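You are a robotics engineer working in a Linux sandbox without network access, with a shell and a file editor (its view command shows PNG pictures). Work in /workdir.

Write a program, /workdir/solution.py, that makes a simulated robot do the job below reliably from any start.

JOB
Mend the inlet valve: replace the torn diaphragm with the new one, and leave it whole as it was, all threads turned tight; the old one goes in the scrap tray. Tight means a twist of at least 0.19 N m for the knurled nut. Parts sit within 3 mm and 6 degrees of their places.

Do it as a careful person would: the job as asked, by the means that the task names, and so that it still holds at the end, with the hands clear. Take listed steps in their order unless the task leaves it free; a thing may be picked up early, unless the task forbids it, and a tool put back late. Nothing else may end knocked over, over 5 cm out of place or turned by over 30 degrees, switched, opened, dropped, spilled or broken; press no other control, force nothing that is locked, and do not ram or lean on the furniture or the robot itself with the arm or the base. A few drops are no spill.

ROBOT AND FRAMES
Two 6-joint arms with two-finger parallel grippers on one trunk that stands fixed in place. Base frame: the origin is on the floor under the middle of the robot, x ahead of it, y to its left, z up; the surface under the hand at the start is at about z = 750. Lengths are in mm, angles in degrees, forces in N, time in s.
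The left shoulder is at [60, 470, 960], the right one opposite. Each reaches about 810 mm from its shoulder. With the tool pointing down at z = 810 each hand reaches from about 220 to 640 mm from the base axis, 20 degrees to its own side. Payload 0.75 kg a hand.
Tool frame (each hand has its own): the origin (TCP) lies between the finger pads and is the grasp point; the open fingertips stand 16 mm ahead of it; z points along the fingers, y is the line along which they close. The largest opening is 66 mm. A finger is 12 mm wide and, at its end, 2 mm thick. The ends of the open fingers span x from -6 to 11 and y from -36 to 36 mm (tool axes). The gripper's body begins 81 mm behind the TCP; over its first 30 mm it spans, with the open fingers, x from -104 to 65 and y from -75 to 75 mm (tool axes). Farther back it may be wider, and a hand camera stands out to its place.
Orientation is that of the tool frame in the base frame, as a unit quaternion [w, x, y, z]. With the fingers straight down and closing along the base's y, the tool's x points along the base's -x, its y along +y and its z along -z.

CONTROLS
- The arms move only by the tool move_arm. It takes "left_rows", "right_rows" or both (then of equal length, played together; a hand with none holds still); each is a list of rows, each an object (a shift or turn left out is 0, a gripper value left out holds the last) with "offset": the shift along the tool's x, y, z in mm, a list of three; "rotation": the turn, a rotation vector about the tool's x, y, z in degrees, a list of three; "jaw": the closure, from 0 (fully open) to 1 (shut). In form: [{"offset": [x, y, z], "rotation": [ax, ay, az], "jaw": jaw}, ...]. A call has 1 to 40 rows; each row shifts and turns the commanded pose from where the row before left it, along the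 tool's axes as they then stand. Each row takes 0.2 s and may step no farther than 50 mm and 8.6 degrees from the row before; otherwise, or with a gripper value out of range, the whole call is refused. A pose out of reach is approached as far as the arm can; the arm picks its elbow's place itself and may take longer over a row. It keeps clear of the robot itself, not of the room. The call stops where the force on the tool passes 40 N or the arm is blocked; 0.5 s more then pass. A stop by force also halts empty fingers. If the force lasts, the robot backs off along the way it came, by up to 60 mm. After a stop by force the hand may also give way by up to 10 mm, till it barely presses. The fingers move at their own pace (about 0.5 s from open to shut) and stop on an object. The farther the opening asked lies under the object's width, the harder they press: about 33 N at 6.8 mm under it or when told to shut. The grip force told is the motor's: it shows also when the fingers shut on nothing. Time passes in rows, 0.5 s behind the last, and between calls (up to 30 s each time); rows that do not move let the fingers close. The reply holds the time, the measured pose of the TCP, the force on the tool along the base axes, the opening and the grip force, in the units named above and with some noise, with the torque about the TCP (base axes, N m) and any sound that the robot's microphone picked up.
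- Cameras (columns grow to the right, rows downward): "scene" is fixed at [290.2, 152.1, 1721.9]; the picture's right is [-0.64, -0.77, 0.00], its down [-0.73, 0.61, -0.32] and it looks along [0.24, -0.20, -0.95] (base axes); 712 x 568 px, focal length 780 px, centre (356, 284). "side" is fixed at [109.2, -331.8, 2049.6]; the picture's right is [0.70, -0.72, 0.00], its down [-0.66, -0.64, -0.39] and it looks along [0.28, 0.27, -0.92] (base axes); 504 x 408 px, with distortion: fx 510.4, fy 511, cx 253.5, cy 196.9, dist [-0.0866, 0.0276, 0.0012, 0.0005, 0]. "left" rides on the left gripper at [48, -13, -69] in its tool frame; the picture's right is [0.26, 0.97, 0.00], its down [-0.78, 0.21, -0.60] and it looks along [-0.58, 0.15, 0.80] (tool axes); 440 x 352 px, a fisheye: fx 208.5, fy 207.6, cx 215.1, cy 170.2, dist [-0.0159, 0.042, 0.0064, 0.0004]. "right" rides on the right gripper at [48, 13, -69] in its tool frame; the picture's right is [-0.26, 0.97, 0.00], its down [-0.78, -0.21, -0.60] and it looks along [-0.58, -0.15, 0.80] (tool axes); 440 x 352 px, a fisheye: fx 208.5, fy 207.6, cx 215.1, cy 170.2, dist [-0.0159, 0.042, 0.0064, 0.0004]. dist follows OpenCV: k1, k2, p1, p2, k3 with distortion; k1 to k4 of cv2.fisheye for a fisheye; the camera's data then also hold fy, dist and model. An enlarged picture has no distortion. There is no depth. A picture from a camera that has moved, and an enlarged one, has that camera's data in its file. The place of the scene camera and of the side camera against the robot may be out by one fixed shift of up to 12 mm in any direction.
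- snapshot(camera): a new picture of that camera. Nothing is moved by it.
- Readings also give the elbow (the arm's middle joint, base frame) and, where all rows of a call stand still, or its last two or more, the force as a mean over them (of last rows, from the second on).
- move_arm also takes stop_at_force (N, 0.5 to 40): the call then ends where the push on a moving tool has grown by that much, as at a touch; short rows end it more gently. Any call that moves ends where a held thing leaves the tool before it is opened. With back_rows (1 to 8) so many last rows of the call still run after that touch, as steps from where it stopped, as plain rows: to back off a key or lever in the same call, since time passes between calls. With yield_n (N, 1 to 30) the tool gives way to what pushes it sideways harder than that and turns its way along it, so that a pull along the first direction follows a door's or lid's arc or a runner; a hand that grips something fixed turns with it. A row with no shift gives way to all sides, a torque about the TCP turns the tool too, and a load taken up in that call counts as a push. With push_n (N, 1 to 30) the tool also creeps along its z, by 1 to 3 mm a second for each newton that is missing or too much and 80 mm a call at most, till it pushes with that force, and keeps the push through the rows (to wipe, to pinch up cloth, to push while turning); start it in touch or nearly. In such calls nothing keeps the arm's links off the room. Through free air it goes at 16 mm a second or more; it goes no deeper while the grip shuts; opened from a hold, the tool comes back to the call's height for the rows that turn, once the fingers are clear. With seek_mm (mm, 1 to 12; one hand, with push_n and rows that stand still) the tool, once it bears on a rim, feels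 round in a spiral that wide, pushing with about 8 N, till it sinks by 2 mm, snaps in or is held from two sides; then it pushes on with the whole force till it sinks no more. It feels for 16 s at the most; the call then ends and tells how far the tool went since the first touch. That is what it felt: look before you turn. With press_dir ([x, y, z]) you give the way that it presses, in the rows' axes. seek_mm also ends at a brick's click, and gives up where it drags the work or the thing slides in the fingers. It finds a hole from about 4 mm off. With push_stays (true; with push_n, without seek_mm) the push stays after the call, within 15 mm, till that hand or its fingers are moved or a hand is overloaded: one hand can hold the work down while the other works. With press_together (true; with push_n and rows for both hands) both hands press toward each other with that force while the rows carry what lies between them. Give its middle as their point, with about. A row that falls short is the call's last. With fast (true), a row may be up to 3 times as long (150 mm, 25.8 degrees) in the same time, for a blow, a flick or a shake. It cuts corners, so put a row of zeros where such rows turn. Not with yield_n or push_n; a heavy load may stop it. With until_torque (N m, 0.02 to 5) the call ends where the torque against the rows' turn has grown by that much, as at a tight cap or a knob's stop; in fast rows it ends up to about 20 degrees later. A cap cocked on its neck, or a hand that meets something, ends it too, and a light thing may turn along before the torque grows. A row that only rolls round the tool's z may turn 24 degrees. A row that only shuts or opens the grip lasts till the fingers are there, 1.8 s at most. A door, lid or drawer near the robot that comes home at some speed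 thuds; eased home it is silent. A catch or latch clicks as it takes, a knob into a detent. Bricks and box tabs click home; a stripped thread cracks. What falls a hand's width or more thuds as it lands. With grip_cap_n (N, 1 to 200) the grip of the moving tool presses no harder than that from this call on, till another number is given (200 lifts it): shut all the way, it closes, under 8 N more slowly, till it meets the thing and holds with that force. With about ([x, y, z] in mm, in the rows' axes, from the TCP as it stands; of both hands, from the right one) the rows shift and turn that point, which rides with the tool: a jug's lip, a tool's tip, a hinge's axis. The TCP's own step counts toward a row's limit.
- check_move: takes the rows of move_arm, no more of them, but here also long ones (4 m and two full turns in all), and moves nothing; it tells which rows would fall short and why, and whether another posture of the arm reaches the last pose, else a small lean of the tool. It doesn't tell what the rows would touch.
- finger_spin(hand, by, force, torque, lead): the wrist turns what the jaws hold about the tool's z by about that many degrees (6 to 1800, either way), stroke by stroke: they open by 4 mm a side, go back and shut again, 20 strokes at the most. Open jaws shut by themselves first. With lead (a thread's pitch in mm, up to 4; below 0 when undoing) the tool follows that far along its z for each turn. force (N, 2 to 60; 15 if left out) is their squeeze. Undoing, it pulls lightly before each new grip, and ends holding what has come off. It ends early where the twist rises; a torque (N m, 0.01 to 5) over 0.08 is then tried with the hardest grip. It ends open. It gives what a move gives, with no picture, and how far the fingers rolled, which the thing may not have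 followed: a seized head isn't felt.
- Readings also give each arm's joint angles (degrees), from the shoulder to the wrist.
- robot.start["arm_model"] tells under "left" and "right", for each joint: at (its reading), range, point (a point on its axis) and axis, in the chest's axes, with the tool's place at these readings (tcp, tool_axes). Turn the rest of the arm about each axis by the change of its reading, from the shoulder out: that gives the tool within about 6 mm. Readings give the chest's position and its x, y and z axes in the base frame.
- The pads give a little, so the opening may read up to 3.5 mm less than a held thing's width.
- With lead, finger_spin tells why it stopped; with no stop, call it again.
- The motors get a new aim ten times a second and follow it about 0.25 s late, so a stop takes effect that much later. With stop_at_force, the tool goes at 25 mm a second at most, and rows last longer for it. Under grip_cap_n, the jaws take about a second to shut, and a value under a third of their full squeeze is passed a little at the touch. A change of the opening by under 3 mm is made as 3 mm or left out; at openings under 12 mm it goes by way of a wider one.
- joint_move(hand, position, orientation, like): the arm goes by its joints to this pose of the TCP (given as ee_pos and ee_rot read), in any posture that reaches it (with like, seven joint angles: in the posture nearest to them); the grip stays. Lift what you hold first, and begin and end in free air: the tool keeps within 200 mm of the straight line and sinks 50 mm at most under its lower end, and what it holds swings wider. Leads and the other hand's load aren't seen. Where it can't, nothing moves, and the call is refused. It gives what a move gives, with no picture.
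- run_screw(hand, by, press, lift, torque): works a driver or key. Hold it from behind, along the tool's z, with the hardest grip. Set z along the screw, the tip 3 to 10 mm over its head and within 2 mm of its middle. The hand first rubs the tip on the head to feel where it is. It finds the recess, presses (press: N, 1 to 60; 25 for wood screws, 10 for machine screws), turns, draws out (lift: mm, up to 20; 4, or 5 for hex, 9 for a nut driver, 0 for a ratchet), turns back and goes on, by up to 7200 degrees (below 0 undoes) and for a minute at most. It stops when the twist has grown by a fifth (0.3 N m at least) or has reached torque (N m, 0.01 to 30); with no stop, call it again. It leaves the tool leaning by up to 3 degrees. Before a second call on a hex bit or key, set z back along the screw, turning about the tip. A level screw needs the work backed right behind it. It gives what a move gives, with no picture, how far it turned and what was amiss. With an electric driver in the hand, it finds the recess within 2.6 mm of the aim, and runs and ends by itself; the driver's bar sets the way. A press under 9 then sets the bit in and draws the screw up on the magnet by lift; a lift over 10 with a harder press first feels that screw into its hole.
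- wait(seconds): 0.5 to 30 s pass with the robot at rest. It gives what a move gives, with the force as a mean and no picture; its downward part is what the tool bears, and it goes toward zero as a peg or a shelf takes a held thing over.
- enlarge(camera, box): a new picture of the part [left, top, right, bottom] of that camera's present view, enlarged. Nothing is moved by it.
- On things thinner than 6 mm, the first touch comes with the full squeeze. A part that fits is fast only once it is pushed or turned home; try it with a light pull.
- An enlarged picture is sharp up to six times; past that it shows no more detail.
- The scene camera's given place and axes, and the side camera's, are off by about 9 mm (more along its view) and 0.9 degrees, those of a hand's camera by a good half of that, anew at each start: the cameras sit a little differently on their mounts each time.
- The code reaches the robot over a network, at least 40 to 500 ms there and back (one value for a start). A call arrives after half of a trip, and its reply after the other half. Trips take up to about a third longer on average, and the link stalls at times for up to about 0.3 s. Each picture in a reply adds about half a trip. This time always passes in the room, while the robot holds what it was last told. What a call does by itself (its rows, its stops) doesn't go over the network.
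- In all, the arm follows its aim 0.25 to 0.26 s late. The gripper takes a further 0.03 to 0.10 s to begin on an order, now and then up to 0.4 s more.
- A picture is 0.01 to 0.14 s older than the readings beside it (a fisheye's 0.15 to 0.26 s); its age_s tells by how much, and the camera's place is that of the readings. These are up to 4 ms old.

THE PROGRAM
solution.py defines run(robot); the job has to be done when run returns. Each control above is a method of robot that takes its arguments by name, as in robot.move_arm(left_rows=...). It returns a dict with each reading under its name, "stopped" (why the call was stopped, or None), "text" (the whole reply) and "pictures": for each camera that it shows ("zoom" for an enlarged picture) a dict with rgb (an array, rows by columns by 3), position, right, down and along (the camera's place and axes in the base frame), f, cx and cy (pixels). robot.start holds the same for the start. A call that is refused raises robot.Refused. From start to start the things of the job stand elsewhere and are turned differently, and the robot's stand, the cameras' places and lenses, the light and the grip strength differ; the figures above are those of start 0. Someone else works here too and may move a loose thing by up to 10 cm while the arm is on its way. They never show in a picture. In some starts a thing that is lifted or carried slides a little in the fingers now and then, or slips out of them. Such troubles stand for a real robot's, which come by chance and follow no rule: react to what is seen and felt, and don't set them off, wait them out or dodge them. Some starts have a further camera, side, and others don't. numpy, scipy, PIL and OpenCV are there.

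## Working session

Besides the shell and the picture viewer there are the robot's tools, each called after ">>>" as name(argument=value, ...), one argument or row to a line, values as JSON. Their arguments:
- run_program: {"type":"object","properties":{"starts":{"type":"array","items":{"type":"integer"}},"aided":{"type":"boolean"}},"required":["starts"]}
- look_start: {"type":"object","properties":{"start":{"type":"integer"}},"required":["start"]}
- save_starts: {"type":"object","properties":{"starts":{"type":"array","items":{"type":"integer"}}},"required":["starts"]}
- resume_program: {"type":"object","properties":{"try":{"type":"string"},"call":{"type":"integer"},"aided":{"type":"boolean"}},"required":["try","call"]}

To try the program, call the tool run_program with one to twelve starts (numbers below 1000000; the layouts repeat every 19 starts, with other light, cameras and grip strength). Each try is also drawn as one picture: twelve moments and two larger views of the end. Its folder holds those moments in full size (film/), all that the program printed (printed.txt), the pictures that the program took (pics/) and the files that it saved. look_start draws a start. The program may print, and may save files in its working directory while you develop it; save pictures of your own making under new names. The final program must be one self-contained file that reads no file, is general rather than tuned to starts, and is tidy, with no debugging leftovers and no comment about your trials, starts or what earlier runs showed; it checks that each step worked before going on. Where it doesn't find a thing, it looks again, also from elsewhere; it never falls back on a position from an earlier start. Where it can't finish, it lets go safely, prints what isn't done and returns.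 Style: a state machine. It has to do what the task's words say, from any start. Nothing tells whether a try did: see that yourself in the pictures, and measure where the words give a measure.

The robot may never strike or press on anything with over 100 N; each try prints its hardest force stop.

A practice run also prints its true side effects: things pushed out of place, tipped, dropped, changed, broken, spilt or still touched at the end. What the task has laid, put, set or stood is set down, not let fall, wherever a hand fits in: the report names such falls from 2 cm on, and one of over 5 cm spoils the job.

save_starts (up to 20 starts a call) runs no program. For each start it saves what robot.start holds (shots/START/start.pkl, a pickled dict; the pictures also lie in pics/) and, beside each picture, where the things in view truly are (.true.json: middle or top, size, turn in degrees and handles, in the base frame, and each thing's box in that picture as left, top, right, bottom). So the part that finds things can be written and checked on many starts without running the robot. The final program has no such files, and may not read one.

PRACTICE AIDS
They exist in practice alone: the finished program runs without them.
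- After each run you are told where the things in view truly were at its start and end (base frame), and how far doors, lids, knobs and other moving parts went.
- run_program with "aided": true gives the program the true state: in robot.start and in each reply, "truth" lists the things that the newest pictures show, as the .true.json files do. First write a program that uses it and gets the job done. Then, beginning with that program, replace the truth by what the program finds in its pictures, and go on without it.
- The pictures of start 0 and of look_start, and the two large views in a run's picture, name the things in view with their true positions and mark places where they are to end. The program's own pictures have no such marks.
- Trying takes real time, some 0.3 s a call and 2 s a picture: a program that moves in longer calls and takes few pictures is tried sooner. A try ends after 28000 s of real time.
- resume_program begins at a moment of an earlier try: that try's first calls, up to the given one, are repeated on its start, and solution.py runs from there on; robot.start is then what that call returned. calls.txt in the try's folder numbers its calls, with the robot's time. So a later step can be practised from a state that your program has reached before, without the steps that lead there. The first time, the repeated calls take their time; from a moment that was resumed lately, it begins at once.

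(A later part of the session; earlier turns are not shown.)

```bash
cd /workdir && sed -n 1,330p src/k_hand.py
```

```text
# ---------------------------------------------------------------- handling the parts

CLEAR = 146.0   # height over the board at which a fingertip or a carried part passes over the valve
# The hand's outline in the tool's frame: x from and to, half the width, and the z that it comes down to.
HAND_BOXES = [(-104, 65, 75, -81), (25, 75, 36, -52)]
# Where the tries at a seat are aimed, along the tool's x and y.
AIMS = [(0, 0), (0, 0), (0.9, 0), (-0.9, 0), (0, 0.9), (0, -0.9), (1.7, 0), (-1.7, 0), (0, 0), (0, 0)]
# Viewpoints: the tool's lean, the way that it leans and its roll (degrees), and the camera's distance.
SURVEY_VIEWS = [(0, 0, -45, 230), (25, 0, 0, 220), (18, 70, 60, 220), (18, -70, -70, 220),
                (0, 0, 140, 200), (0, 0, -140, 200), (10, 0, 90, 200)]
SEARCH_ROLLS = (0, 100, -100)
FRESH_ROLLS = (0, 0, 35, -35)   # a part that is lost again is looked at from other sides
ANY_TURN = np.arange(0, 360, 30) * DEG
PINCH = 12.0   # how far ahead of the TCP the fingertips hold a part
MOST_LEAN = 39 * DEG   # beyond this the hand's body comes down as far as the fingertips
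STROKE = 160 * DEG   # the wrist rolls a nut from this far on one side to as far on the other
SIDE_PUSH = 6.0   # the most, in N, that the soft waist is asked for; more would wind it up like a spring
SNUG, TIGHT = 0.11, 0.28   # readings of the twist in N m; the wrist's own friction is in them


def body_gap(points):
    """How near some points, given in the tool's frame, come to the hand's body."""
    x, y, z = points.T
    return min(np.linalg.norm(np.maximum([low - x, x - high, np.abs(y) - half, z - depth], 0), axis=0).min()
               for low, high, half, depth in HAND_BOXES)


class Hand:
    """What one arm does with the valve and its parts."""

    def __init__(self, arm, bench):
        self.arm, self.bench, self.survey = arm, bench, bench.survey
        self.gripped = None      # the load's pose in the camera's frame as it was gripped
        self.gripped_at = None   # the tool's height at that moment

    # ---- getting about

    def cruising_height(self):
        part = self.bench.held_by(self.arm)
        level = TABLE_TOP + BOARD_THICKNESS if self.survey.valve is None else self.bench.level
        return level + CLEAR + max(16.4, part.grasp if part else 0)

    def go(self, pose, jaw=None):
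        """Rise clear of everything, and go to a pose in free air."""
        self.arm.rise(self.cruising_height(), 20.0)
        self.arm.travel(self.arm.eased(pose), jaw)

    def go_over(self, pose, jaw=None):
        self.go(shift(z=max(self.cruising_height() - pose[2, 3], 0)) @ pose, jaw)

    def park(self):
        place = np.array([330, 430 * self.arm.sign, 1000])
        if np.linalg.norm(self.arm.tool[:3, 3] - place) > 60:
            self.go(shift(*place) @ DOWN)

    def face(self, target, lean, way, roll, distance):
        """Bring the camera to look at a point, leaning farther out where the reach calls for it."""
        arm = self.arm
        outward = np.arctan2(*(target - arm.chain.shoulder)[1::-1])
        for more in range(0, 65, 5):
            x, y = (lean * DEG * f(outward + way * DEG) + more * DEG * f(outward) for f in (np.cos, np.sin))
            rot = (turn(y, -x) @ turn(z=outward + roll * DEG) @ DOWN)[:3, :3]
            sight, offset = rot @ [-0.34, 0, 0.94], rot @ arm.mount[:3, 3]
            back = max(distance, (self.cruising_height() + 3 - target[2] + offset[2]) / max(-sight[2], 0.3))
            pose = rigid(rot, target - back * sight - offset)
            if arm.reaches(pose, 33):
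                return self.go_over(pose, None if self.bench.held_by(arm) else FULL_OPENING)
        raise Trouble(f'the {arm.name} arm gets no view of a place')

    def clearance(self, tool, valve=None):
        """How far the hand's body stays from the studs."""
        return body_gap(apply(inv(tool) @ shift(z=8), studs_of(self.survey.valve if valve is None else valve)))

    def crowding(self, tool, opening):
        """How awkwardly near the open hand comes to anything; infinite where it would touch."""
        ends = [finger.corners.reshape(2, 4, 3) for finger in finger_solids(opening)]
        rings = np.vstack([np.linspace(tip, tip + 1.3 * (root - tip), 14) for tip, root in ends])
        fingers = np.vstack([rings, (rings + np.roll(rings, 1, axis=1)) / 2]).reshape(-1, 3)
        body = [(x, y, depth) for low, high, half, depth in HAND_BOXES for x in (low, high) for y in (-half, 0, half)]
        margins = np.r_[np.zeros(len(fingers)), np.full(len(body), 7)]
        gap = np.inf
        for solids, pose in self.bench.standing():
            points = apply(inv(pose) @ tool, np.vstack([fingers, body]))
            gap = min(gap, body_gap(apply(inv(tool) @ pose, corners_of(solids))) - 7,
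                      *((solid.gaps(points) - margins).min() for solid in solids))
        return np.inf if gap < 0 else 0.7 * max(4 - gap, 0)

    def effort(self, tool):
        """How awkward a pose of the tool is."""
        if not self.arm.reaches(tool, 18) or self.arm.leeway(tool) < 0:
            return np.inf
        angles = self.arm.angles_for(tool)
        stretch = max(35 * DEG - angles[2], 0, angles[2] - 143 * DEG)
        tight = 0.3 * max(20 - self.clearance(tool), 0) + 0.15 * max(12 - self.arm.leeway(tool), 0)
        return abs(angles[5]) + tight + 10 * stretch + 5 * lean_of(tool @ DOWN)

    def handiest(self, choices, cost):
        costs = [cost(choice) for choice in choices]
        if np.isinf(min(costs)):
            raise Trouble(f'the {self.arm.name} arm does not reach far enough')
        return choices[int(np.argmin(costs))]

    # ---- looking

    def find_valve(self, swing=45):
        """Search for the valve round where it was thought to be, from one side after another."""
        for roll in SEARCH_ROLLS:
            self.face(apply(self.survey.valve, [0, 0, 50]), 0, 0, roll, 320)
            fit = self.bench.search_valve(self.arm, self.survey.valve, 150, swing)
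            if fit:
                self.survey.saw_valve(self.arm, fit)
            if fit or (self.bench.board is not None and self.bench.see_valve(self.arm)):
                return
            swing = max(swing, 85)
        raise Trouble('the valve is not to be found')

    def calibrate(self):
        """Learn the arm's errors by looking at the valve from all round, and at the fingers."""
        seen = 0
        for view in SURVEY_VIEWS:
            self.face(apply(self.survey.valve, [0, 0, 60]), *view)
            if self.bench.see_valve(self.arm):
                seen += 1
            else:
                self.find_valve()
        if seen < 4:
            raise Trouble(f'the {self.arm.name} camera does not see the valve well')
        for opening in (24, 46):
            self.arm.open_to(opening)
            self.bench.see_fingers(self.arm)

    def scan(self, place):
        """Pictures of a place and what is round it, from several sides."""
        snapshots = []
        for roll in SEARCH_ROLLS:
            self.face(np.r_[place[:2], self.bench.level], 0, 0, roll, 320)
            snapshots.append(self.arm.snapshot())
        return snapshots

    def examine(self, part, place):
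        """Look closely, from several sides, whether a lost part lies at a place and how. Gives the best guess, or None."""
        arm, bench = self.arm, self.bench
        guesses, sights = [], []
        for roll in SEARCH_ROLLS:
            self.face(place, 0, 0, roll + FRESH_ROLLS[part.losses % len(FRESH_ROLLS)], 200)
            guesses = guesses or bench.guesses(arm.snapshot(), part, place)
            if guesses:
                alive = [guess for guess in guesses if guess.sightings or guess.merit >= 0]
                arm.zoom(np.vstack([apply(guess.pose, corners_of(guess.pile[0])) for guess in alive]), 10)
                sights.append((arm.view, arm.camera, bench.scenery(arm)))
            for guess in guesses:
                guess.test(*sights[-1])
            guesses = guesses if any(guess.sightings for guess in guesses) else []
        guesses = [guess for guess in guesses if guess.sightings]
        leaders = {lean_of(guess.pose) < 45 * DEG: guess for guess in sorted(guesses, key=lambda guess: guess.merit)}
        guesses += [guess.refined(sights) for guess in leaders.values()]
        guesses = [guess for guess in guesses if guess.trust > 0.53 and guess.merit > 62 and bench.has_room(part, guess.pose)]
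        return max(guesses, key=lambda guess: guess.merit, default=None)

    def look(self, part, reach, lean, least=0.42):
        """Fit a part that is not in a hand; reach (mm) and lean (degrees) tell how unsure its pose is."""
        pose = self.bench.pose(part)
        doubt = spread(reach, reach, 1.5, lean, lean, 1.7 * reach if part.yaws or lean_of(pose) > 20 * DEG else 0.1)
        return self.bench.see_part(self.arm, part, part.own_doubt(pose, doubt), least)

    def look_at(self, thing, reach):
        """Bring the pose of the valve, or of a pile of parts that lies about, up to date."""
        while isinstance(thing, Part) and thing.host is not None:
            thing = thing.host
        if thing is self.survey:
            if not self.bench.see_valve(self.arm):
                raise Trouble('the valve is not where it was')
        elif not (self.look(thing, reach, reach / 2, 0.6) or self.look(thing, 8.0, 3.0)):
            raise Trouble(f'the {thing.name} is not where it was', thing)

    def look_at_load(self, part):
        """Find how a part lies in the fingers. It is taken to lie as it was gripped unless it has clearly slid."""
        def fit_within(play, along):
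            pose = self.bench.pose(part)
            pivot = adjoint(inv(pose) @ self.arm.tool @ shift(x=2, z=PINCH))
            doubt = pivot @ spread(0.8 * play, 0.5, along, 0.7, 1.5 * play, 1.5 if part.yaws else 0.1) @ pivot.T
            return self.bench.fit(self.arm, part, pose, doubt, new_view=play == 1), doubt

        part.local = self.gripped
        near, doubt = fit_within(1, 0.5)
        slid = to_vector(inv(self.gripped) @ near.pose)
        stays = near.share > 0.4 and near.count > 25 and slid @ np.linalg.solve(doubt, slid) < 12
        clearly = max(near.share + 0.25, 0.7)
        for along, least in ((4.5, clearly), (2.0, clearly if stays else 0.4)):
            far = fit_within(4, along)[0] if least < 1 else near
            if far.share > least and far.count > 25:
                self.gripped = part.local = far.pose
                return
        part.local = near.pose if stays else self.gripped

    def holds(self, part):
        return abs(self.arm.opening - part.width) < (3.6 if part.squeeze < 20 else 2.6)

    def check_load(self, part):
        if not self.holds(part):
            raise Trouble(f'the {part.name} has slipped out of the fingers', part)
        self.look_at_load(part)

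    def spring_shows(self):
        """Whether the latest view shows the spring on top of the plunger: copper is much redder than steel."""
        view, pose = self.arm.view, inv(self.arm.camera) @ self.bench.pose(self.bench.plunger)
        facing = pose @ turn(z=np.arctan2(*inv(pose)[1::-1, 3]))
        patch = np.array([[5, y, z] for y in (-1.5, 0, 1.5) for z in np.arange(-4, 4, 0.5)])
        steel, copper = (np.median(log_colour(view.colours(view.project(apply(facing @ shift(z=height), patch))[None]))[..., 1])
                         for height in (20, 33))
        return copper - steel > 0.3

    def sees_spring(self):
        """Look from one side after another whether the spring stands on the plunger."""
        plunger = self.bench.plunger
        for roll in (0, 50, -50):
            self.face(self.bench.pose(plunger)[:3, 3], 0, 0, roll, 170)
            self.look_at(plunger, 1.0)
            self.arm.zoom(apply(self.bench.pose(plunger), corners_of(self.bench.model(plunger)[0])))
            if self.spring_shows():
                return True
        return False

    def check_plunger(self):
        """A plunger that slips may leave its spring between the fingertips."""
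        arm, bench = self.arm, self.bench
        if bench.spring.host is not bench.plunger or self.spring_shows():
            return
        bench.plunger.host, bench.plunger.local = bench.plunger.origin
        fit = max((bench.fit(arm, bench.spring, arm.tool @ shift(1.5, 0, depth) @ DOWN, spread(1, 0.7, 2, 2, 3, 0.1))
                   for depth in range(5, 28, 3)), key=lambda fit: fit.share * fit.count)
        if fit.share > 0.4:
            bench.spring.host, bench.spring.local = arm, fit.pose
            self.gripped, bench.spring.origin = fit.pose, (bench.plunger, bench.spring.seat)
            raise Trouble('the spring came up without the plunger')
        bench.plunger.host, bench.plunger.local = arm, self.gripped

    # ---- moving parts

    def turns(self, part, host, tool):
        """The turns about a round part's axis that may be given to the tool. In the valve it keeps in line with the studs."""
        if self.bench.bearer(host) is not self.survey or part in self.bench.nuts:
            return ANY_TURN
        return yaw_of(self.survey.valve) - yaw_of(tool @ DOWN) + (np.array([0, 180]) - 15 * self.arm.sign) * DEG

    def grasp_on(self, part, yaw=0.0, lean=0.0):
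        """The tool's pose in the part's frame. The pads' middle lies a little towards the camera."""
        aside = 0 if part in self.bench.nuts and not lean else 1.5 + 1.5 * abs(np.sin(lean))
        return upright(0, 0, part.grasp - PINCH, yaw) @ turn(y=-lean) @ DOWN @ shift(-aside, 0, -PINCH)

    def grasps(self, part):
        """The grips that take a part straight from its top."""
        tool = self.bench.pose(part) @ self.grasp_on(part)
        return [self.grasp_on(part, yaw) for yaw in (np.radians(part.yaws) if part.yaws else self.turns(part, part.host, tool))]

    def hindrance(self, part, grasp):
        """The crowding at a grip on a part that lies about. A part that was seen near the floor is taken to lie on it."""
        if part.host is not None:
            return 0
        hover = lowest(part.solids, part.local) - floor_at(self.bench, part.local[:3, 3])
        return self.crowding(shift(z=-hover if hover < 5 else 0) @ part.local @ grasp, part.opening)

    def best_pinch(self, part):
        """The cost of the best grip on a part, however it lies, and that grip. It has to lean towards a toppled part's top."""
        pose, choices, best = self.bench.pose(part), [], (np.inf, None)
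        floor, level = lowest(part.solids, pose), np.arctan2(pose[2, 1], pose[2, 0])
        holds = [(0, level + yaw * DEG) for yaw in range(0, 360, 15)]
        if part is self.bench.yoke:
            holds = itertools.product((0, -20, 20, -35, 35), np.radians(part.yaws))
        fingers = finger_solids(part.width)
        for (along, yaw), lean in itertools.product(holds, np.arange(-165, 166, 3) * DEG):
            tool = pose @ shift(along) @ self.grasp_on(part, yaw, lean)
            if lean_of(tool @ DOWN) < MOST_LEAN + 2 * DEG:
                tool = shift(z=max(floor + 1.8 - lowest(fingers, tool), 0)) @ tool
                choices.append(((along / 25) ** 2 + abs(lean) + 20 * max(abs(lean) - MOST_LEAN, 0), tool))
        for cost, tool in sorted(choices, key=lambda choice: choice[0]):
            if cost < best[0]:
                cost += self.effort(tool)
            if cost < best[0]:
                best = min(best, (cost + self.hindrance(part, inv(pose) @ tool), inv(pose) @ tool), key=lambda choice: choice[0])
        return best

    def has_at_hand(self, part, valve=None):
        """Whether a part stands upright on the board or the table, where the hand gets straight down on it."""
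        pose = self.bench.pose(part)
        return lean_of(pose) < 6 * DEG and pose[2, 3] < self.bench.level + 8 and any(
            self.arm.reaches(levelled(pose) @ grasp, 34) and self.clearance(levelled(pose) @ grasp, valve) > 12
            and np.isfinite(self.effort(pose @ grasp) + self.hindrance(part, grasp)) for grasp in self.grasps(part))

    def tool_for(self, part, pose):
        """The tool's pose that gives the held part a pose."""
        return pose @ inv(self.arm.mount @ part.local)

    def pick(self, part, grasp=None):
        """Grip a part, straight from its top unless another grip is given, and lift it clear."""
        arm, bench = self.arm, self.bench
        if part.host is arm:
            return
        if grasp is None:
            stands = [bench.pose(part)] + ([self.survey.valve @ part.seat] if part.yaws else [])
            grasp = self.handiest(self.grasps(part),
                                  lambda grip: self.hindrance(part, grip) + sum(self.effort(pose @ grip) for pose in stands))
        self.go_over(bench.pose(part) @ grasp @ shift(z=-52), part.opening)
        for back, reach in ((52, 3.0), (24, 1.5)):
            arm.step_to(arm.eased(bench.pose(part) @ grasp @ shift(z=-back)))
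            self.look_at(part, reach)
        if np.linalg.norm(arm.settle(bench.pose(part) @ grasp, 0.9, 1.5)) > 3.5:
            raise Trouble(f'the hand does not get down to the {part.name}', part)
        arm.open_to(0, grip_cap_n=part.squeeze if part.squeeze > 20 or bench.plunger.host is part else 5)
        if not self.holds(part):
            raise Trouble(f'the grip on the {part.name} is {arm.opening} mm wide', part)
        self.take(part)
        arm.rise(arm.tool[2, 3] + 8, 2.0)
        self.lift(part)

    def take(self, part):
        """Note that a gripped part goes with the hand from now on."""
        arm, bench = self.arm, self.bench
        in_tool = inv(arm.tool) @ bench.pose(part)
        in_tool[1, 3] = 0
        part.origin, self.gripped_at = (part.host, part.local), arm.tool[2, 3]
        bench.hand_over(part, arm, arm.tool @ in_tool)
        self.gripped = part.local
        self.survey.jolt(0.7, 0.5)

    def lift(self, part):
        """Lift a gripped part out of its guides, and check that it has come along."""
        if self.holds(part):
```

```bash
cd /workdir && sed -n 331,615p src/k_hand.py
```

```text
            self.arm.rise(self.gripped_at + 14 + (0 if part.origin[0] is None else part.entry), 6.0)
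        self.check_load(part)

    def let_go(self, part, host):
        """Open the fingers round a part that is borne, and draw them off it."""
        arm = self.arm
        arm.relax()
        self.bench.hand_over(part, host)
        arm.open_to(part.opening)
        arm.rise(arm.tool[2, 3] + 26, 6.0)

    def set_down(self, part, spot, host=None):
        """Set the held part on a spot, which is given in the frame of host, as upright as the hand's lean allows."""
        arm, bench = self.arm, self.bench

        def tilt():
            back = self.tool_for(part, np.eye(4)) @ DOWN
            return unit(np.cross(back[:3, 2], [0, 0, 1])) * max(lean_of(back) - MOST_LEAN, 0)

        def tool(yaw):
            return self.tool_for(part, levelled(bench.frame(host) @ spot) @ turn(z=yaw) @ resting(part.solids, tilt()))

        def cost(yaw):
            return self.effort(tool(yaw)) + min(self.crowding(shift(z=6) @ tool(yaw), part.opening), 10)

        yaw = self.handiest(ANY_TURN, cost)
        self.go_over(tool(yaw))
        if host is not None:
            self.look_at(host, 4.0)
        arm.step_to(arm.eased(shift(z=30) @ tool(yaw)))
        self.check_load(part)
        arm.settle(shift(z=10) @ tool(yaw), 2.0, 2.5, 3)
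        for depth in (2, 4.5, 8, 12):
            if arm.sink(shift(z=-depth) @ tool(yaw)) > 2.3 or arm.force[2] > 10:
                break
        self.let_go(part, host)
        if lean_of(bench.pose(part)) > 8 * DEG or not (self.look(part, 2.0, 1.0) or self.look(part, 6.0, 4.0)):
            bench.lose(part)
            guess = self.examine(part, apply(part.local, part.middle))
            if not guess:
                raise Trouble(f'the {part.name} is not where it was set down')
            bench.accept(guess)

    def insert(self, part, host, push):
        """Lower the held part into its seat on host, and keep hold. push is the overtravel in mm."""
        arm, bench = self.arm, self.bench
        seat, entry = part.seat, part.entry

        def tool(height, yaw=0.0):
            return self.tool_for(part, bench.frame(host) @ shift(z=height) @ seat @ turn(z=yaw))

        if part in bench.nuts:
            seat, entry = seat @ shift(z=THREAD), entry - THREAD
            seat = seat @ turn(z=yaw_of(arm.rolled(tool(0), -STROKE * arm.chain.roll_way)) - yaw_of(tool(0)))
        elif not part.yaws:
            seat = seat @ turn(z=self.handiest(self.turns(part, host, tool(0)), lambda yaw: self.effort(tool(0, yaw))))
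        self.go_over(tool(entry + 30))
        arm.step_to(arm.eased(tool(entry + 30)))
        self.look_at(host, 3.0)
        for aside in AIMS:
            arm.settle(tool(entry + 12), 2.0, 3.0, 3)
            self.look_at(host, 1.5)
            self.check_load(part)
            arm.poise(tool(entry - 1) @ shift(*aside), 4.0, 0.4)
            arm.dip(tool(entry - 4.5)[2, 3])
            left = arm.sink(tool(-push)) - push
            self.survey.jolt(0.5, 0.4)
            allowed = 0.7 if host is bench.new else 1.8   # the diaphragm gives way under a plunger that stands on its rim
            if left < allowed and apart(arm.tool[:3, 3], tool(0)[:3, 3]) < 3.0:
                if part.yaws:
                    arm.settle(tool(0.8), 0.6, 1.4, 3)
                return
            arm.rise(tool(entry + 10)[2, 3], 5.0)
        raise Trouble(f'the {part.name} does not go into its seat')

    def sits(self, part):
        """Look whether a part sits in its seat, with the spring on top if it bears that."""
        bench = self.bench
        self.look_at(part.host, 1.0)
        return (bench.see_part(self.arm, part, spread(1.5, 1.5, 2.0, 2, 2, 2.5 if part.yaws else 0.1)) and part.judge_seat()
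                and (bench.spring not in bench.model(part)[1][1:] or self.spring_shows()))

    def fit_in(self, part, host, push=3.5):
        """Bring a part to its seat on host, leave it there and check it."""
        if part.sits_on(host):
            return
        self.pick(part)
        self.insert(part, host, push)
        self.let_go(part, host)
        part.seated = False
        part.local = placed = part.seat @ turn(z=yaw_of(part.local))
        if not self.sits(part):
            part.local = placed
            self.face(self.bench.pose(part)[:3, 3], 0, 0, 60, 170)
            if not self.sits(part):
                raise Trouble(f'the {part.name} does not sit right', part)

    # ---- the nuts

    def counted_height(self, nut):
        return (inv(nut.seat) @ nut.local)[2, 3]

    def nut_height(self, nut):
        """How high over its seat the latest view of the valve shows a nut; None where it does not show."""
        fit = self.bench.fit(self.arm, nut, self.bench.pose(nut), spread(0.3, 0.3, 2.5, 0.1, 0.1, 0.1), new_view=False)
        return (inv(self.survey.valve @ nut.seat) @ self.arm.camera @ fit.pose)[2, 3] if fit.share > 0.45 else None

    def grip_nut(self, nut, roll, aside=0.0):
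        """Close the fingers on a nut on its stud, with the wrist at a roll. Gives the height at which it was seen."""
        arm, bench = self.arm, self.bench

        def tool():
            return arm.rolled(bench.pose(nut) @ self.grasp_on(nut), roll) @ shift(x=-aside)

        gap = pose_gap(tool(), arm.tool)
        if arm.aim_known and np.hypot(*gap[:2]) < 5 and 0 < gap[2] < 18:
            arm.roll_to(roll)
        else:
            self.go_over(tool(), nut.opening)
        self.look_at(self.survey, 1.0)
        height = self.nut_height(nut)
        if arm.tool[2, 3] > tool()[2, 3] + 20:
            arm.settle(shift(z=17) @ tool(), 2.0, 4.0, 2)
        if np.linalg.norm(arm.settle(tool(), 0.8, 1.5)) > 3.5:
            raise Trouble('the hand does not get down to a nut')
        arm.open_to(0, grip_cap_n=200)
        if not self.holds(nut):
            raise Trouble(f'the grip on a nut is {arm.opening} mm wide')
        return height

    def release_nut(self, nut, height):
        """Take the strain off the arm, open the fingers and raise them well off the yoke; the nut now stands at height."""
        arm = self.arm
        arm.relax()
        arm.open_to(nut.opening)
        arm.rise(arm.tool[2, 3] + 6, 6.0)
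        nut.host, nut.local, nut.seated = self.survey, nut.seat @ shift(z=np.clip(height, 0, THREAD)), True
        self.survey.jolt()

    def comes_free(self):
        """Try the gripped nut with a light pull."""
        for height in (8, 12):
            self.arm.rise(self.gripped_at + height, 2.0)
            if self.arm.tool[2, 3] > self.gripped_at + 4:
                return True
        return False

    def unscrew(self, nut):
        """Turn a nut off its stud in even strokes, so that it comes free in the last one, and lift it."""
        arm, way = self.arm, self.arm.chain.roll_way
        for _ in range(18):
            seen = self.grip_nut(nut, STROKE * way)
            height = min(self.counted_height(nut), THREAD)
            if seen is not None and seen < height - 2.0:
                height = max(seen, 0.0)
            left = (THREAD + 0.7 - height) * 2 * np.pi
            angle, level = left / np.ceil(left / (2 * STROKE)), arm.tool[2, 3]
            if not arm.roll_to((STROKE - angle) * way):
                height += angle / (2 * np.pi)
            if height > THREAD or arm.tool[2, 3] > level + 4:
                nut.local = nut.seat @ shift(z=THREAD)
                self.take(nut)
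                if self.comes_free():
                    return self.lift(nut)
                height = min(height, THREAD - 0.1)
            self.release_nut(nut, height)
        raise Trouble('a nut does not come off')

    def run_down(self, nut, goal):
        """Turn a nut down in long strokes till it stands at a height. The turns are counted, and checked by eye."""
        arm, way = self.arm, self.arm.chain.roll_way
        for _ in range(14):
            height = self.counted_height(nut)
            if height < goal + 0.05:
                return
            seen = self.grip_nut(nut, -STROKE * way)
            if seen is not None and seen > max(height + 3.0, THREAD - 1.5):   # it has not caught the thread
                height = min(seen - 0.5, THREAD)
            if height > THREAD - 1:
                arm.step_to(shift(z=-2) @ arm.tool, free=False)
            angle = min((height - goal) * 2 * np.pi, 2 * STROKE)
            if not arm.roll_to((angle - STROKE) * way):
                height -= angle / (2 * np.pi)
            self.release_nut(nut, height)
        raise Trouble('a nut does not follow the fingers')

    def start_nut(self, nut):
        """Set a nut on its stud and give it its first turn."""
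        self.pick(nut)
        self.insert(nut, self.survey, 3)
        self.arm.roll_to(STROKE * self.arm.chain.roll_way)
        self.release_nut(nut, THREAD - STROKE / np.pi)

    def twist(self, nut, wanted):
        """Turn a nut down step by step till the wrist feels a twist. Gives the twist that it felt."""
        arm, way = self.arm, self.arm.chain.roll_way
        step, span, aside = (7, 98, 1.5) if wanted > SNUG else (29, 319, 0.0)
        for _ in range(5):
            self.grip_nut(nut, -span / 2 * DEG * way, aside)
            felt = [0.0]
            for _ in range(span // step):
                if arm.roll_to(arm.aim[5] + step * DEG * way, 15) or not self.holds(nut):
                    break
                felt.append(arm.moment[2])
                if np.mean(felt[-2:]) > wanted or felt[-1] > wanted + 0.06 or min(felt[-6:]) > 0.8 * TIGHT:
                    self.release_nut(nut, 0)
                    return felt[-1]
            self.release_nut(nut, 0)
        raise Trouble('a nut does not get tight')

    # ---- the valve

    def coil_turn(self):
        """Look how far the coil, which is free to turn on its tube, stands out of line."""
        coil = self.bench.coil
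        for roll in (0, 50, -50):
            self.face((self.bench.pose(coil) @ PLUG)[:3, 3], 0, 0, roll, 170)
            coil.seated = False
            seen = self.bench.see_valve(self.arm) and self.bench.see_part(self.arm, coil, spread(0.7, 0.7, 0.7, 0.3, 0.3, 6))
            coil.local, coil.seated = coil.seat @ turn(z=yaw_of(coil.local)), True
            if seen:
                return abs(yaw_of(coil.local))
        raise Trouble('the coil does not show well')

    def straighten_coil(self):
        """Pinch the coil's plug where it is to be, which turns the coil there."""
        arm = self.arm
        grasps = [self.bench.coil.seat @ PLUG @ upright(0, -1, 38, yaw * DEG) @ DOWN for yaw in (90, -90)]
        grasp = self.handiest(grasps, lambda grasp: self.effort(self.survey.valve @ grasp))
        self.go_over(self.survey.valve @ grasp, 40)
        arm.settle(shift(z=26) @ self.survey.valve @ grasp, 2.0, 4.0, 3)
        self.look_at(self.survey, 1.0)
        if np.linalg.norm(arm.settle(self.survey.valve @ grasp, 0.5, 1.5)) > 3:
            raise Trouble('the hand does not get down to the plug')
        arm.open_to(0, grip_cap_n=8)
        arm.open_to(40, grip_cap_n=200)
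        arm.rise(arm.tool[2, 3] + 30, 6.0)

    def drag(self, target):
        """Slide the valve, held low by its nearer end, towards a pose. The arm is stiff only towards its shoulder and away."""
        arm, survey = self.arm, self.survey
        # The hand's body has to stay over the nuts.
        height = 37 + max((self.counted_height(nut) for nut in self.bench.nuts if nut.host is survey), default=0)

        def grasp_at(end, lean, side):
            return upright(40 * end, 0, height, np.pi * (end > 0)) @ turn(x=side * DEG) @ shift(z=9) @ turn(y=-lean * DEG) @ DOWN

        def cost(choice):
            tools = [pose @ grasp_at(*choice) for pose in (survey.valve, target)]
            stretch = sum(max(35 - arm.angles_for(tool)[2] / DEG, 0) if arm.reaches(tool, 18) else np.inf for tool in tools)
            return abs(choice[1] - 15) + 6 * abs(choice[2]) + 5 * stretch + apart(tools[0][:3, 3], arm.chain.shoulder)

        grasp = grasp_at(*self.handiest(list(itertools.product((1, -1), (0, 8, 15, 22, 30, 38), (0, -3, 3, -6, 6))), cost))
        self.go_over(survey.valve @ grasp @ shift(z=-100), FULL_OPENING)
        for back in (95, 60, 26):
            arm.settle(arm.eased(survey.valve @ grasp @ shift(z=-back)), 1.5, 3.0, 3)
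            self.look_at(survey, 1.0)
        if np.linalg.norm(arm.settle(survey.valve @ grasp, 1.5, 2.5, 4)) > 5:
            raise Trouble('the hand does not get down to the valve')
        arm.open_to(0, grip_cap_n=200)
        grip = inv(survey.valve) @ arm.tool
        first = None
        pull, lift, stuck = 12.0, 2.0, 0
        for _ in range(70):
            gap = pose_gap(arm.tool @ inv(grip), target)
            outward = unit((arm.tool[:3, 3] - arm.chain.shoulder)[:2])
            along, across = gap[:2] @ outward, gap[:2] - (gap[:2] @ outward) * outward
            first = first or np.sign(along)
            if abs(arm.opening - 55) > 4 or first * along < 3 or stuck > 4:
                break
            force = pull * first * outward + unit(across) * min(pull * np.linalg.norm(across) / abs(along), SIDE_PUSH)
            before = arm.tool[:2, 3]
            if arm.shove(np.r_[force, lift], arm.tool[:3, :3] @ inv(grip)[:3, 3], np.clip(gap[5], -3 * DEG, 3 * DEG)):
                break
            went = first * (arm.tool[:2, 3] - before) @ outward
            stuck = stuck + 1 if pull == 30 and went < 0.5 else 0
            pull = float(np.clip(pull + 0.6 * (4 - went), 4, 30))
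            lift = float(np.clip(lift + 0.4 * (arm.force[2] + 2), -6, 10))
        arm.relax()
        survey.slide_valve(arm.tool @ inv(grip), 3.0, 3.0)
        arm.open_to(FULL_OPENING)
        arm.step_to(arm.tool @ shift(z=-30), 8.0)
        arm.step_to(arm.eased(arm.tool @ shift(z=-65)))
        if not self.bench.see_valve(arm):
            self.find_valve()
```

```bash
cd /workdir && ls runs | tail -12 && cat runs/068*108*/printed.txt | tail -30; cat exp/dev.py | head -150
```

```text
066_start166
067_start166
068_start100
068_start101
068_start102
068_start103
068_start106
068_start107
068_start108
068_start110
068_start111
068_start113
DRILL yoke [ 468. -128.  883.] @351
strip: something has slipped out of the right hand @351
DRILL new diaphragm [ 489. -188.  913.] @540
build_up: something has slipped out of the right hand @540
move_plunger: no hand gets at the spring @636
move_plunger: the right arm does not reach far enough @706
move_plunger: the right arm does not reach far enough @711
move_plunger: the right arm does not reach far enough @715
move_plunger: the right arm does not reach far enough @719
move_plunger: the right arm does not reach far enough @723
move_plunger: the right arm does not reach far enough @727
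move_plunger: the right arm does not reach far enough @731
Not done: the new diaphragm is not fitted; the bonnet is not fitted; the spacer ring is not fitted; the coil is not fitted; the yoke is not fitted; the nuts are not tightened; the torn diaphragm is not in the scrap tray; move_plunger was given up. @745

import pickle, sys, time, traceback
np.set_printoptions(precision=2,suppress=True,linewidth=200)
U=np.array([1,1,1,DEG,DEG,DEG])
TRACE=[]; SHOTS=[]; LOG=[]; LAST={}; CUR={}
class Link:
    def __init__(s,robot,n=0): s.r=robot; s.n=n; s.start=robot.start; s.Refused=robot.Refused; s.last=robot.start; s.t=robot.start.get('t',0)
    def __getstate__(s): return {'n':s.n}
    def __setstate__(s,d): s.n=d['n']
    def __getattr__(s,k):
        if k.startswith('__') or k=='r': raise AttributeError(k)
        def f(**kw):
            s.n+=1; s.last=getattr(s.r,k)(**kw); s.t=s.last.get('t',s.t)
            if s.last.get('stopped'): tr('  STOP',s.last['stopped'][:100])
            for ln in s.last.get('text','').splitlines():
                if any(w in ln for w in('out of reach','thud','click','crack','sound','hear')): tr('  SOUND',ln[:80])
            return s.last
        return f
def reg():
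    import types
    m=types.ModuleType(__name__); m.__dict__.update(globals()); sys.modules[__name__]=m
def tr(*a): TRACE.append('%4d '%CUR['link'].n+' '.join(str(x) for x in a))
def _wrap(cls,name,after=None,before=None):
    f=getattr(cls,name)
    def g(self,*a,**k):
        if before: before(self,*a,**k)
        r=f(self,*a,**k)
        if after: after(self,r,*a,**k)
        return r
    setattr(cls,name,g)
_fit=fit_model
def fit_model(view,solids,guess,prior,others=()):
    f=_fit(view,solids,guess,prior,others); LAST.update(solids=solids,prior=prior,others=others,fit=f,guess=guess); return f
_view=View.__init__
def _vi(self,picture): _view(self,picture); self.pic={**picture,'rgb':None}; self.jpg=cv2.imencode('.jpg',picture['rgb'],[1,95])[1]
View.__init__=_vi
def _keep(eye,nm,f,guess,prior):
    tr('  see#%d'%len(SHOTS),eye.name[0],nm,'%.2f n%d'%(f.share,f.count),(to_vector(inv(guess)@f.pose)/U).round(1))
    SHOTS.append(dict(LAST,tag=nm,pic=eye.view.pic,jpg=eye.view.jpg,call=eye.robot.n,truth=eye.robot.last.get('truth'),cam=eye.camera,mount=getattr(eye,'mount',None),fit=f,guess=guess,prior=prior))
_wrap(Bench,'fit',lambda s,f,eye,thing,pose,doubt,*a,**k:_keep(eye,getattr(thing,'name','valve')+('@hand' if s.bearer(thing) is eye else ''),f,inv(eye.camera)@pose,doubt))
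_wrap(Bench,'see_fingers',lambda s,r,arm:_keep(arm,'fingers',LAST['fit'],LAST['guess'],LAST['prior']))
_wrap(Arm,'settle',lambda s,r,*a,**k:tr('  settle',r.round(1)))
_wrap(Arm,'poise',lambda s,r,pose,*a,**k:tr('  poise',pose_gap(s.chain.pose(s.swung(s.angles,pose[2,3])+s.offsets),pose)[:2].round(1),'up %.1f'%(s.tool[2,3]-pose[2,3]),'elbow %.0f'%(s.angles[2]/DEG)))
_wrap(Arm,'dip',lambda s,r,h:tr('  dip lag %.1f'%(s.tool[2,3]-h),'F %.1f'%s.force[2]))
_wrap(Arm,'sink',lambda s,r,pose,*a,**k:tr('  sink left %.1f'%r,pose_gap(pose,s.tool)[:2].round(1),'F %.1f'%s.force[2]))
_wrap(Arm,'open_to',lambda s,r,o,**k:tr('  jaw',o,s.opening))
_wrap(Arm,'roll_to',lambda s,r,*a,**k:tr('  roll %.0f lag %.1f Mz %.2f op %.1f'%(s.angles[5]/DEG,(s.aim[5]-s.angles[5])/DEG,s.moment[2],s.opening)) if s.opening<30 else 0)
_wrap(Arm,'shove',lambda s,r,f,*a:tr('  shove',f.round(),s.tool[:3,3].round(1),s.force.round(),'yaw %.1f'%(yaw_of(s.tool)/DEG)))
_wrap(Hand,'nut_height',lambda s,r,nut:tr('  height',None if r is None else round(r,1),'count %.1f'%(inv(nut.seat)@nut.local)[2,3]))
_wrap(Part,'judge_seat',lambda p,r:tr('  sits',r,LAST['miss']),lambda p:LAST.update(miss=(to_vector(inv(p.seat)@p.local)/U).round(1)))
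_wrap(Hand,'coil_turn',lambda s,r:tr('  coil turn %.1f'%(yaw_of(s.bench.coil.local)/DEG)))
_wrap(Hand,'spring_shows',lambda s,r:tr('  spring_shows',r))
_wrap(Hand,'calibrate',lambda s,r:tr('CAL',s.arm.name,(s.arm.offsets/DEG).round(1),s.arm.mount[:3,3].round(1),'sag',(s.arm.sag/DEG).round(1)))
_wrap(Ground,'reserve',lambda s,r,p,*a:tr('  spot',p.name,r[:3,3].round()))
_wrap(Hand,'drag',lambda s,r,t:tr('  dragged',(to_vector(inv(t)@s.survey.valve)/U).round(1)),lambda s,t:tr('DRAG',s.survey.valve[:3,3].round(),t[:3,3].round()))
_wrap(Hand,'comes_free',lambda s,r:tr('  free',r))
_wrap(Hand,'twist',lambda s,r,*a:tr('  felt %.2f'%r))
for _n in('pick','set_down','insert','unscrew','run_down','twist','examine'):
    _wrap(Hand,_n,None,lambda s,p,*a,_n=_n,**k:tr(_n.upper(),s.arm.name,p.name,'t %.0f'%s.arm.robot.t))
def _ov(s,r): reg(); pickle.dump(r,open('overview%d.pkl'%CUR['link'].n,'wb'))
_wrap(Job,'overview',lambda s,r:_ov(s,r))
_wrap(Hand,'scan',lambda s,r,p:_ov(s,r))
_wrap(Ground,'strays',lambda s,r,*a:CUR and tr('  strays',[p.round().tolist() for p in r]))
def at(job,state): job.state=state; return job
def _pose(p): return '%s lean %.0f yaw %.0f'%(p[:3,3].round(),lean_of(p)/DEG,yaw_of(p)/DEG)
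EXAMS=[]
def _gs(s,r,snap,part,place): EXAMS.append(dict(part=part.name,place=place,guesses=r,first=[g.pose for g in r],views=[],call=CUR['link'].n,snap=snap,truth=CUR['link'].last.get('truth')))
_wrap(Bench,'guesses',_gs)
def _gt(g,r,view,cam,scenery):
    g.fits=getattr(g,'fits',[])+[LAST['fit']]
    e=EXAMS[-1] if EXAMS else None
    if e and g is e['guesses'][-1]:
        e['views'].append(dict(pic=view.pic,jpg=view.jpg,cam=cam,others=scenery))
        tr('  exam#%d'%(len(EXAMS)-1),'; '.join('%d/%.2f/L%.0f%s'%(g.merit,g.fits[-1].share,lean_of(g.pose)/DEG,'-'+g.pile[1].name[:2] if g.pile[1] else '') for g in sorted(e['guesses'],key=lambda g:-g.merit)[:3]))
_wrap(Guess,'test',_gt)
_wrap(Guess,'refined',lambda g,r,s:CUR and tr('  refined %d -> %d'%(g.merit,r.merit),_pose(r.pose)))
_wrap(Bench,'accept',lambda s,r,g:tr('FOUND',g.part.name,_pose(s.pose(g.part)),'on',getattr(g.part.host,'name',g.part.host and 'valve'),'%d %.2f'%(g.merit,g.trust)))
_wrap(Hand,'best_pinch',lambda s,r,p:tr('  pinch',s.arm.name,'%.1f'%r[0],r[1] is not None and 'lean %.0f slant %.0f'%(lean_of(r[1]@DOWN)/DEG,lean_of(p.local@r[1]@DOWN)/DEG)))
_play=Arm.play
def _logged(self,aims,jaw=None,*a,**o):
    q0,a0=self.angles,self.aim; r=_play(self,aims,jaw,*a,**o); LOG.append((self.name,q0,a0,self.angles,self.aim,self.force,self.moment,len(aims),self.aim_known,self.robot.n)); return r
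Arm.play=_logged
_print=print
def print(*a):
    _print(*a,'@%d'%CUR['link'].n if CUR else '')
    if CUR: tr('PRINT',*a)
def save(job,name):
    reg(); keep=job.setbacks; job.setbacks=None; eyes=job.cameras+[h.arm for h in job.hands]; views=[e.view for e in eyes]
    for e in eyes: e.view=None
    pickle.dump(job,open(name+'.pkl','wb')); job.setbacks=keep
    for e,v in zip(eyes,views): e.view=v
def dump():
    open('trace.txt','w').write('\n'.join(TRACE)+'\n'); reg(); pickle.dump(SHOTS,open('shots.pkl','wb')); pickle.dump(LOG,open('log.pkl','wb')); pickle.dump([{**e,'guesses':[dict(pose=g.pose,fits=getattr(g,'fits',[]),merit=g.merit,solids=g.pile[0]) for g in e['guesses']]} for e in EXAMS],open('exams.pkl','wb'))
def begin(robot):
    CUR['link']=Link(robot); return Job(CUR['link'])
def load(robot,path):
    reg(); job=pickle.load(open(path,'rb')); link=CUR['link']=job.worker.arm.robot; link.__init__(robot,link.n); job.setbacks=(Trouble,robot.Refused)
    fresh=Bench(job.survey); b=job.bench
    for h in job.hands: h.arm.__dict__.setdefault('berth',0.0)
    if not hasattr(b,'ring'):
        b.ring=copy.copy(fresh.ring); b.ring.host=b.bonnet; b.stack=[b.new,b.bonnet,b.ring,b.coil,b.yoke]; b.parts=[b.ring,b.spring,b.plunger,b.old,b.new]+b.upper+[b.tray]
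    for p,q in zip(job.bench.parts,fresh.parts):
        p.__dict__.setdefault('lost',False); p.__dict__.setdefault('origin',None)
        p.__dict__.update({k:v for k,v in q.__dict__.items() if k not in('host','local','lost','origin','seated','losses')}); p.__dict__.setdefault('losses',0)
        p.holders=[job.bench.parts[fresh.parts.index(h)] if h in fresh.parts else h for h in q.holders]
    return job
def drive(job,until='done'):
    try:
        while job.state not in('done',until):
            tr('=== STATE',job.state,'t %.0f'%CUR['link'].t); save(job,'s%04d_%s'%(CUR['link'].n,job.state)); job.step(); dump()
        save(job,'s%04d_%s'%(CUR['link'].n,job.state))
        if job.state=='done': job.leave(); job.report()
    except Exception as e:
        tb=traceback.extract_tb(e.__traceback__); print('CRASH',repr(e)[:200],' < '.join('%s:%d'%(f.name,f.lineno) for f in tb[::-1]))
    dump()
def spill(job,plan):
    """plan: list of (name, tilt deg about tool y, (dx,dy,dz)); lets the part fall on its first carry"""
    go=Hand.go
    def g(s,pose,jaw=None):
        part=s.bench.held_by(s.arm); arm=s.arm
        if part and plan and plan[0][0] in part.name and job.state!='recover' and lean_of(s.tool_for(part,DOWN))<10*DEG and not CUR.get('bringing'):
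            _,tilt,d=plan.pop(0); arm.rise(s.cruising_height(),20.0)
            goal=shift(*d)@arm.tool
            ok=[goal@turn(z=z*DEG)@turn(y=tilt*DEG) for z in(0,30,-30,60,-60,90,-90,130,-130,180)]
            ok=[t for t in ok if arm.reaches(t,25) and np.all(np.abs(arm.angles_for(t)[3:5])<np.radians([120,115]))]
            arm.travel(ok[0] if ok else arm.eased(goal)); tr('SPILL',part.name,tilt,d,_pose(s.bench.pose(part)))
            arm.open_to(min(arm.opening+14,66)); arm.play([arm.aim]*3); arm.travel(arm.eased(goal)); arm.open_to(0); raise Trouble('spilt '+part.name)
        go(s,pose,jaw)
    Hand.go=g
    br=Job.bring
    def b(*a):
        CUR['bringing']=1
        try: br(*a)
        finally: CUR['bringing']=0
    Job.bring=b; globals()['TRIES']=5
    return job
def drill(job,plan):
    """spill each part from the ground, find it and stand it up"""
    todo=[]; spill(job,todo)
    for item in plan:
        part=[p for p in job.bench.parts if item[0] in p.name][0]; todo[:]=[item]; job.state=job.interrupted='build_up'; t0=CUR['link'].n
        if part in job.bench.nuts: job.bench.parts[:2]=job.bench.parts[1::-1]
        try:
            try: job.use(job.worker).pick(part); job.worker.go(job.worker.arm.tool)
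            except Trouble as t: tr('TROUBLE',t); job.state='recover'
            job.recover()
            for p in job.bench.lying():
                if p in(part,job.bench.plunger,job.bench.spring): job.bring(p,job.worker)
            print(item,'ok',_pose(part.local),'from',t0)
        except job.setbacks as t:
```

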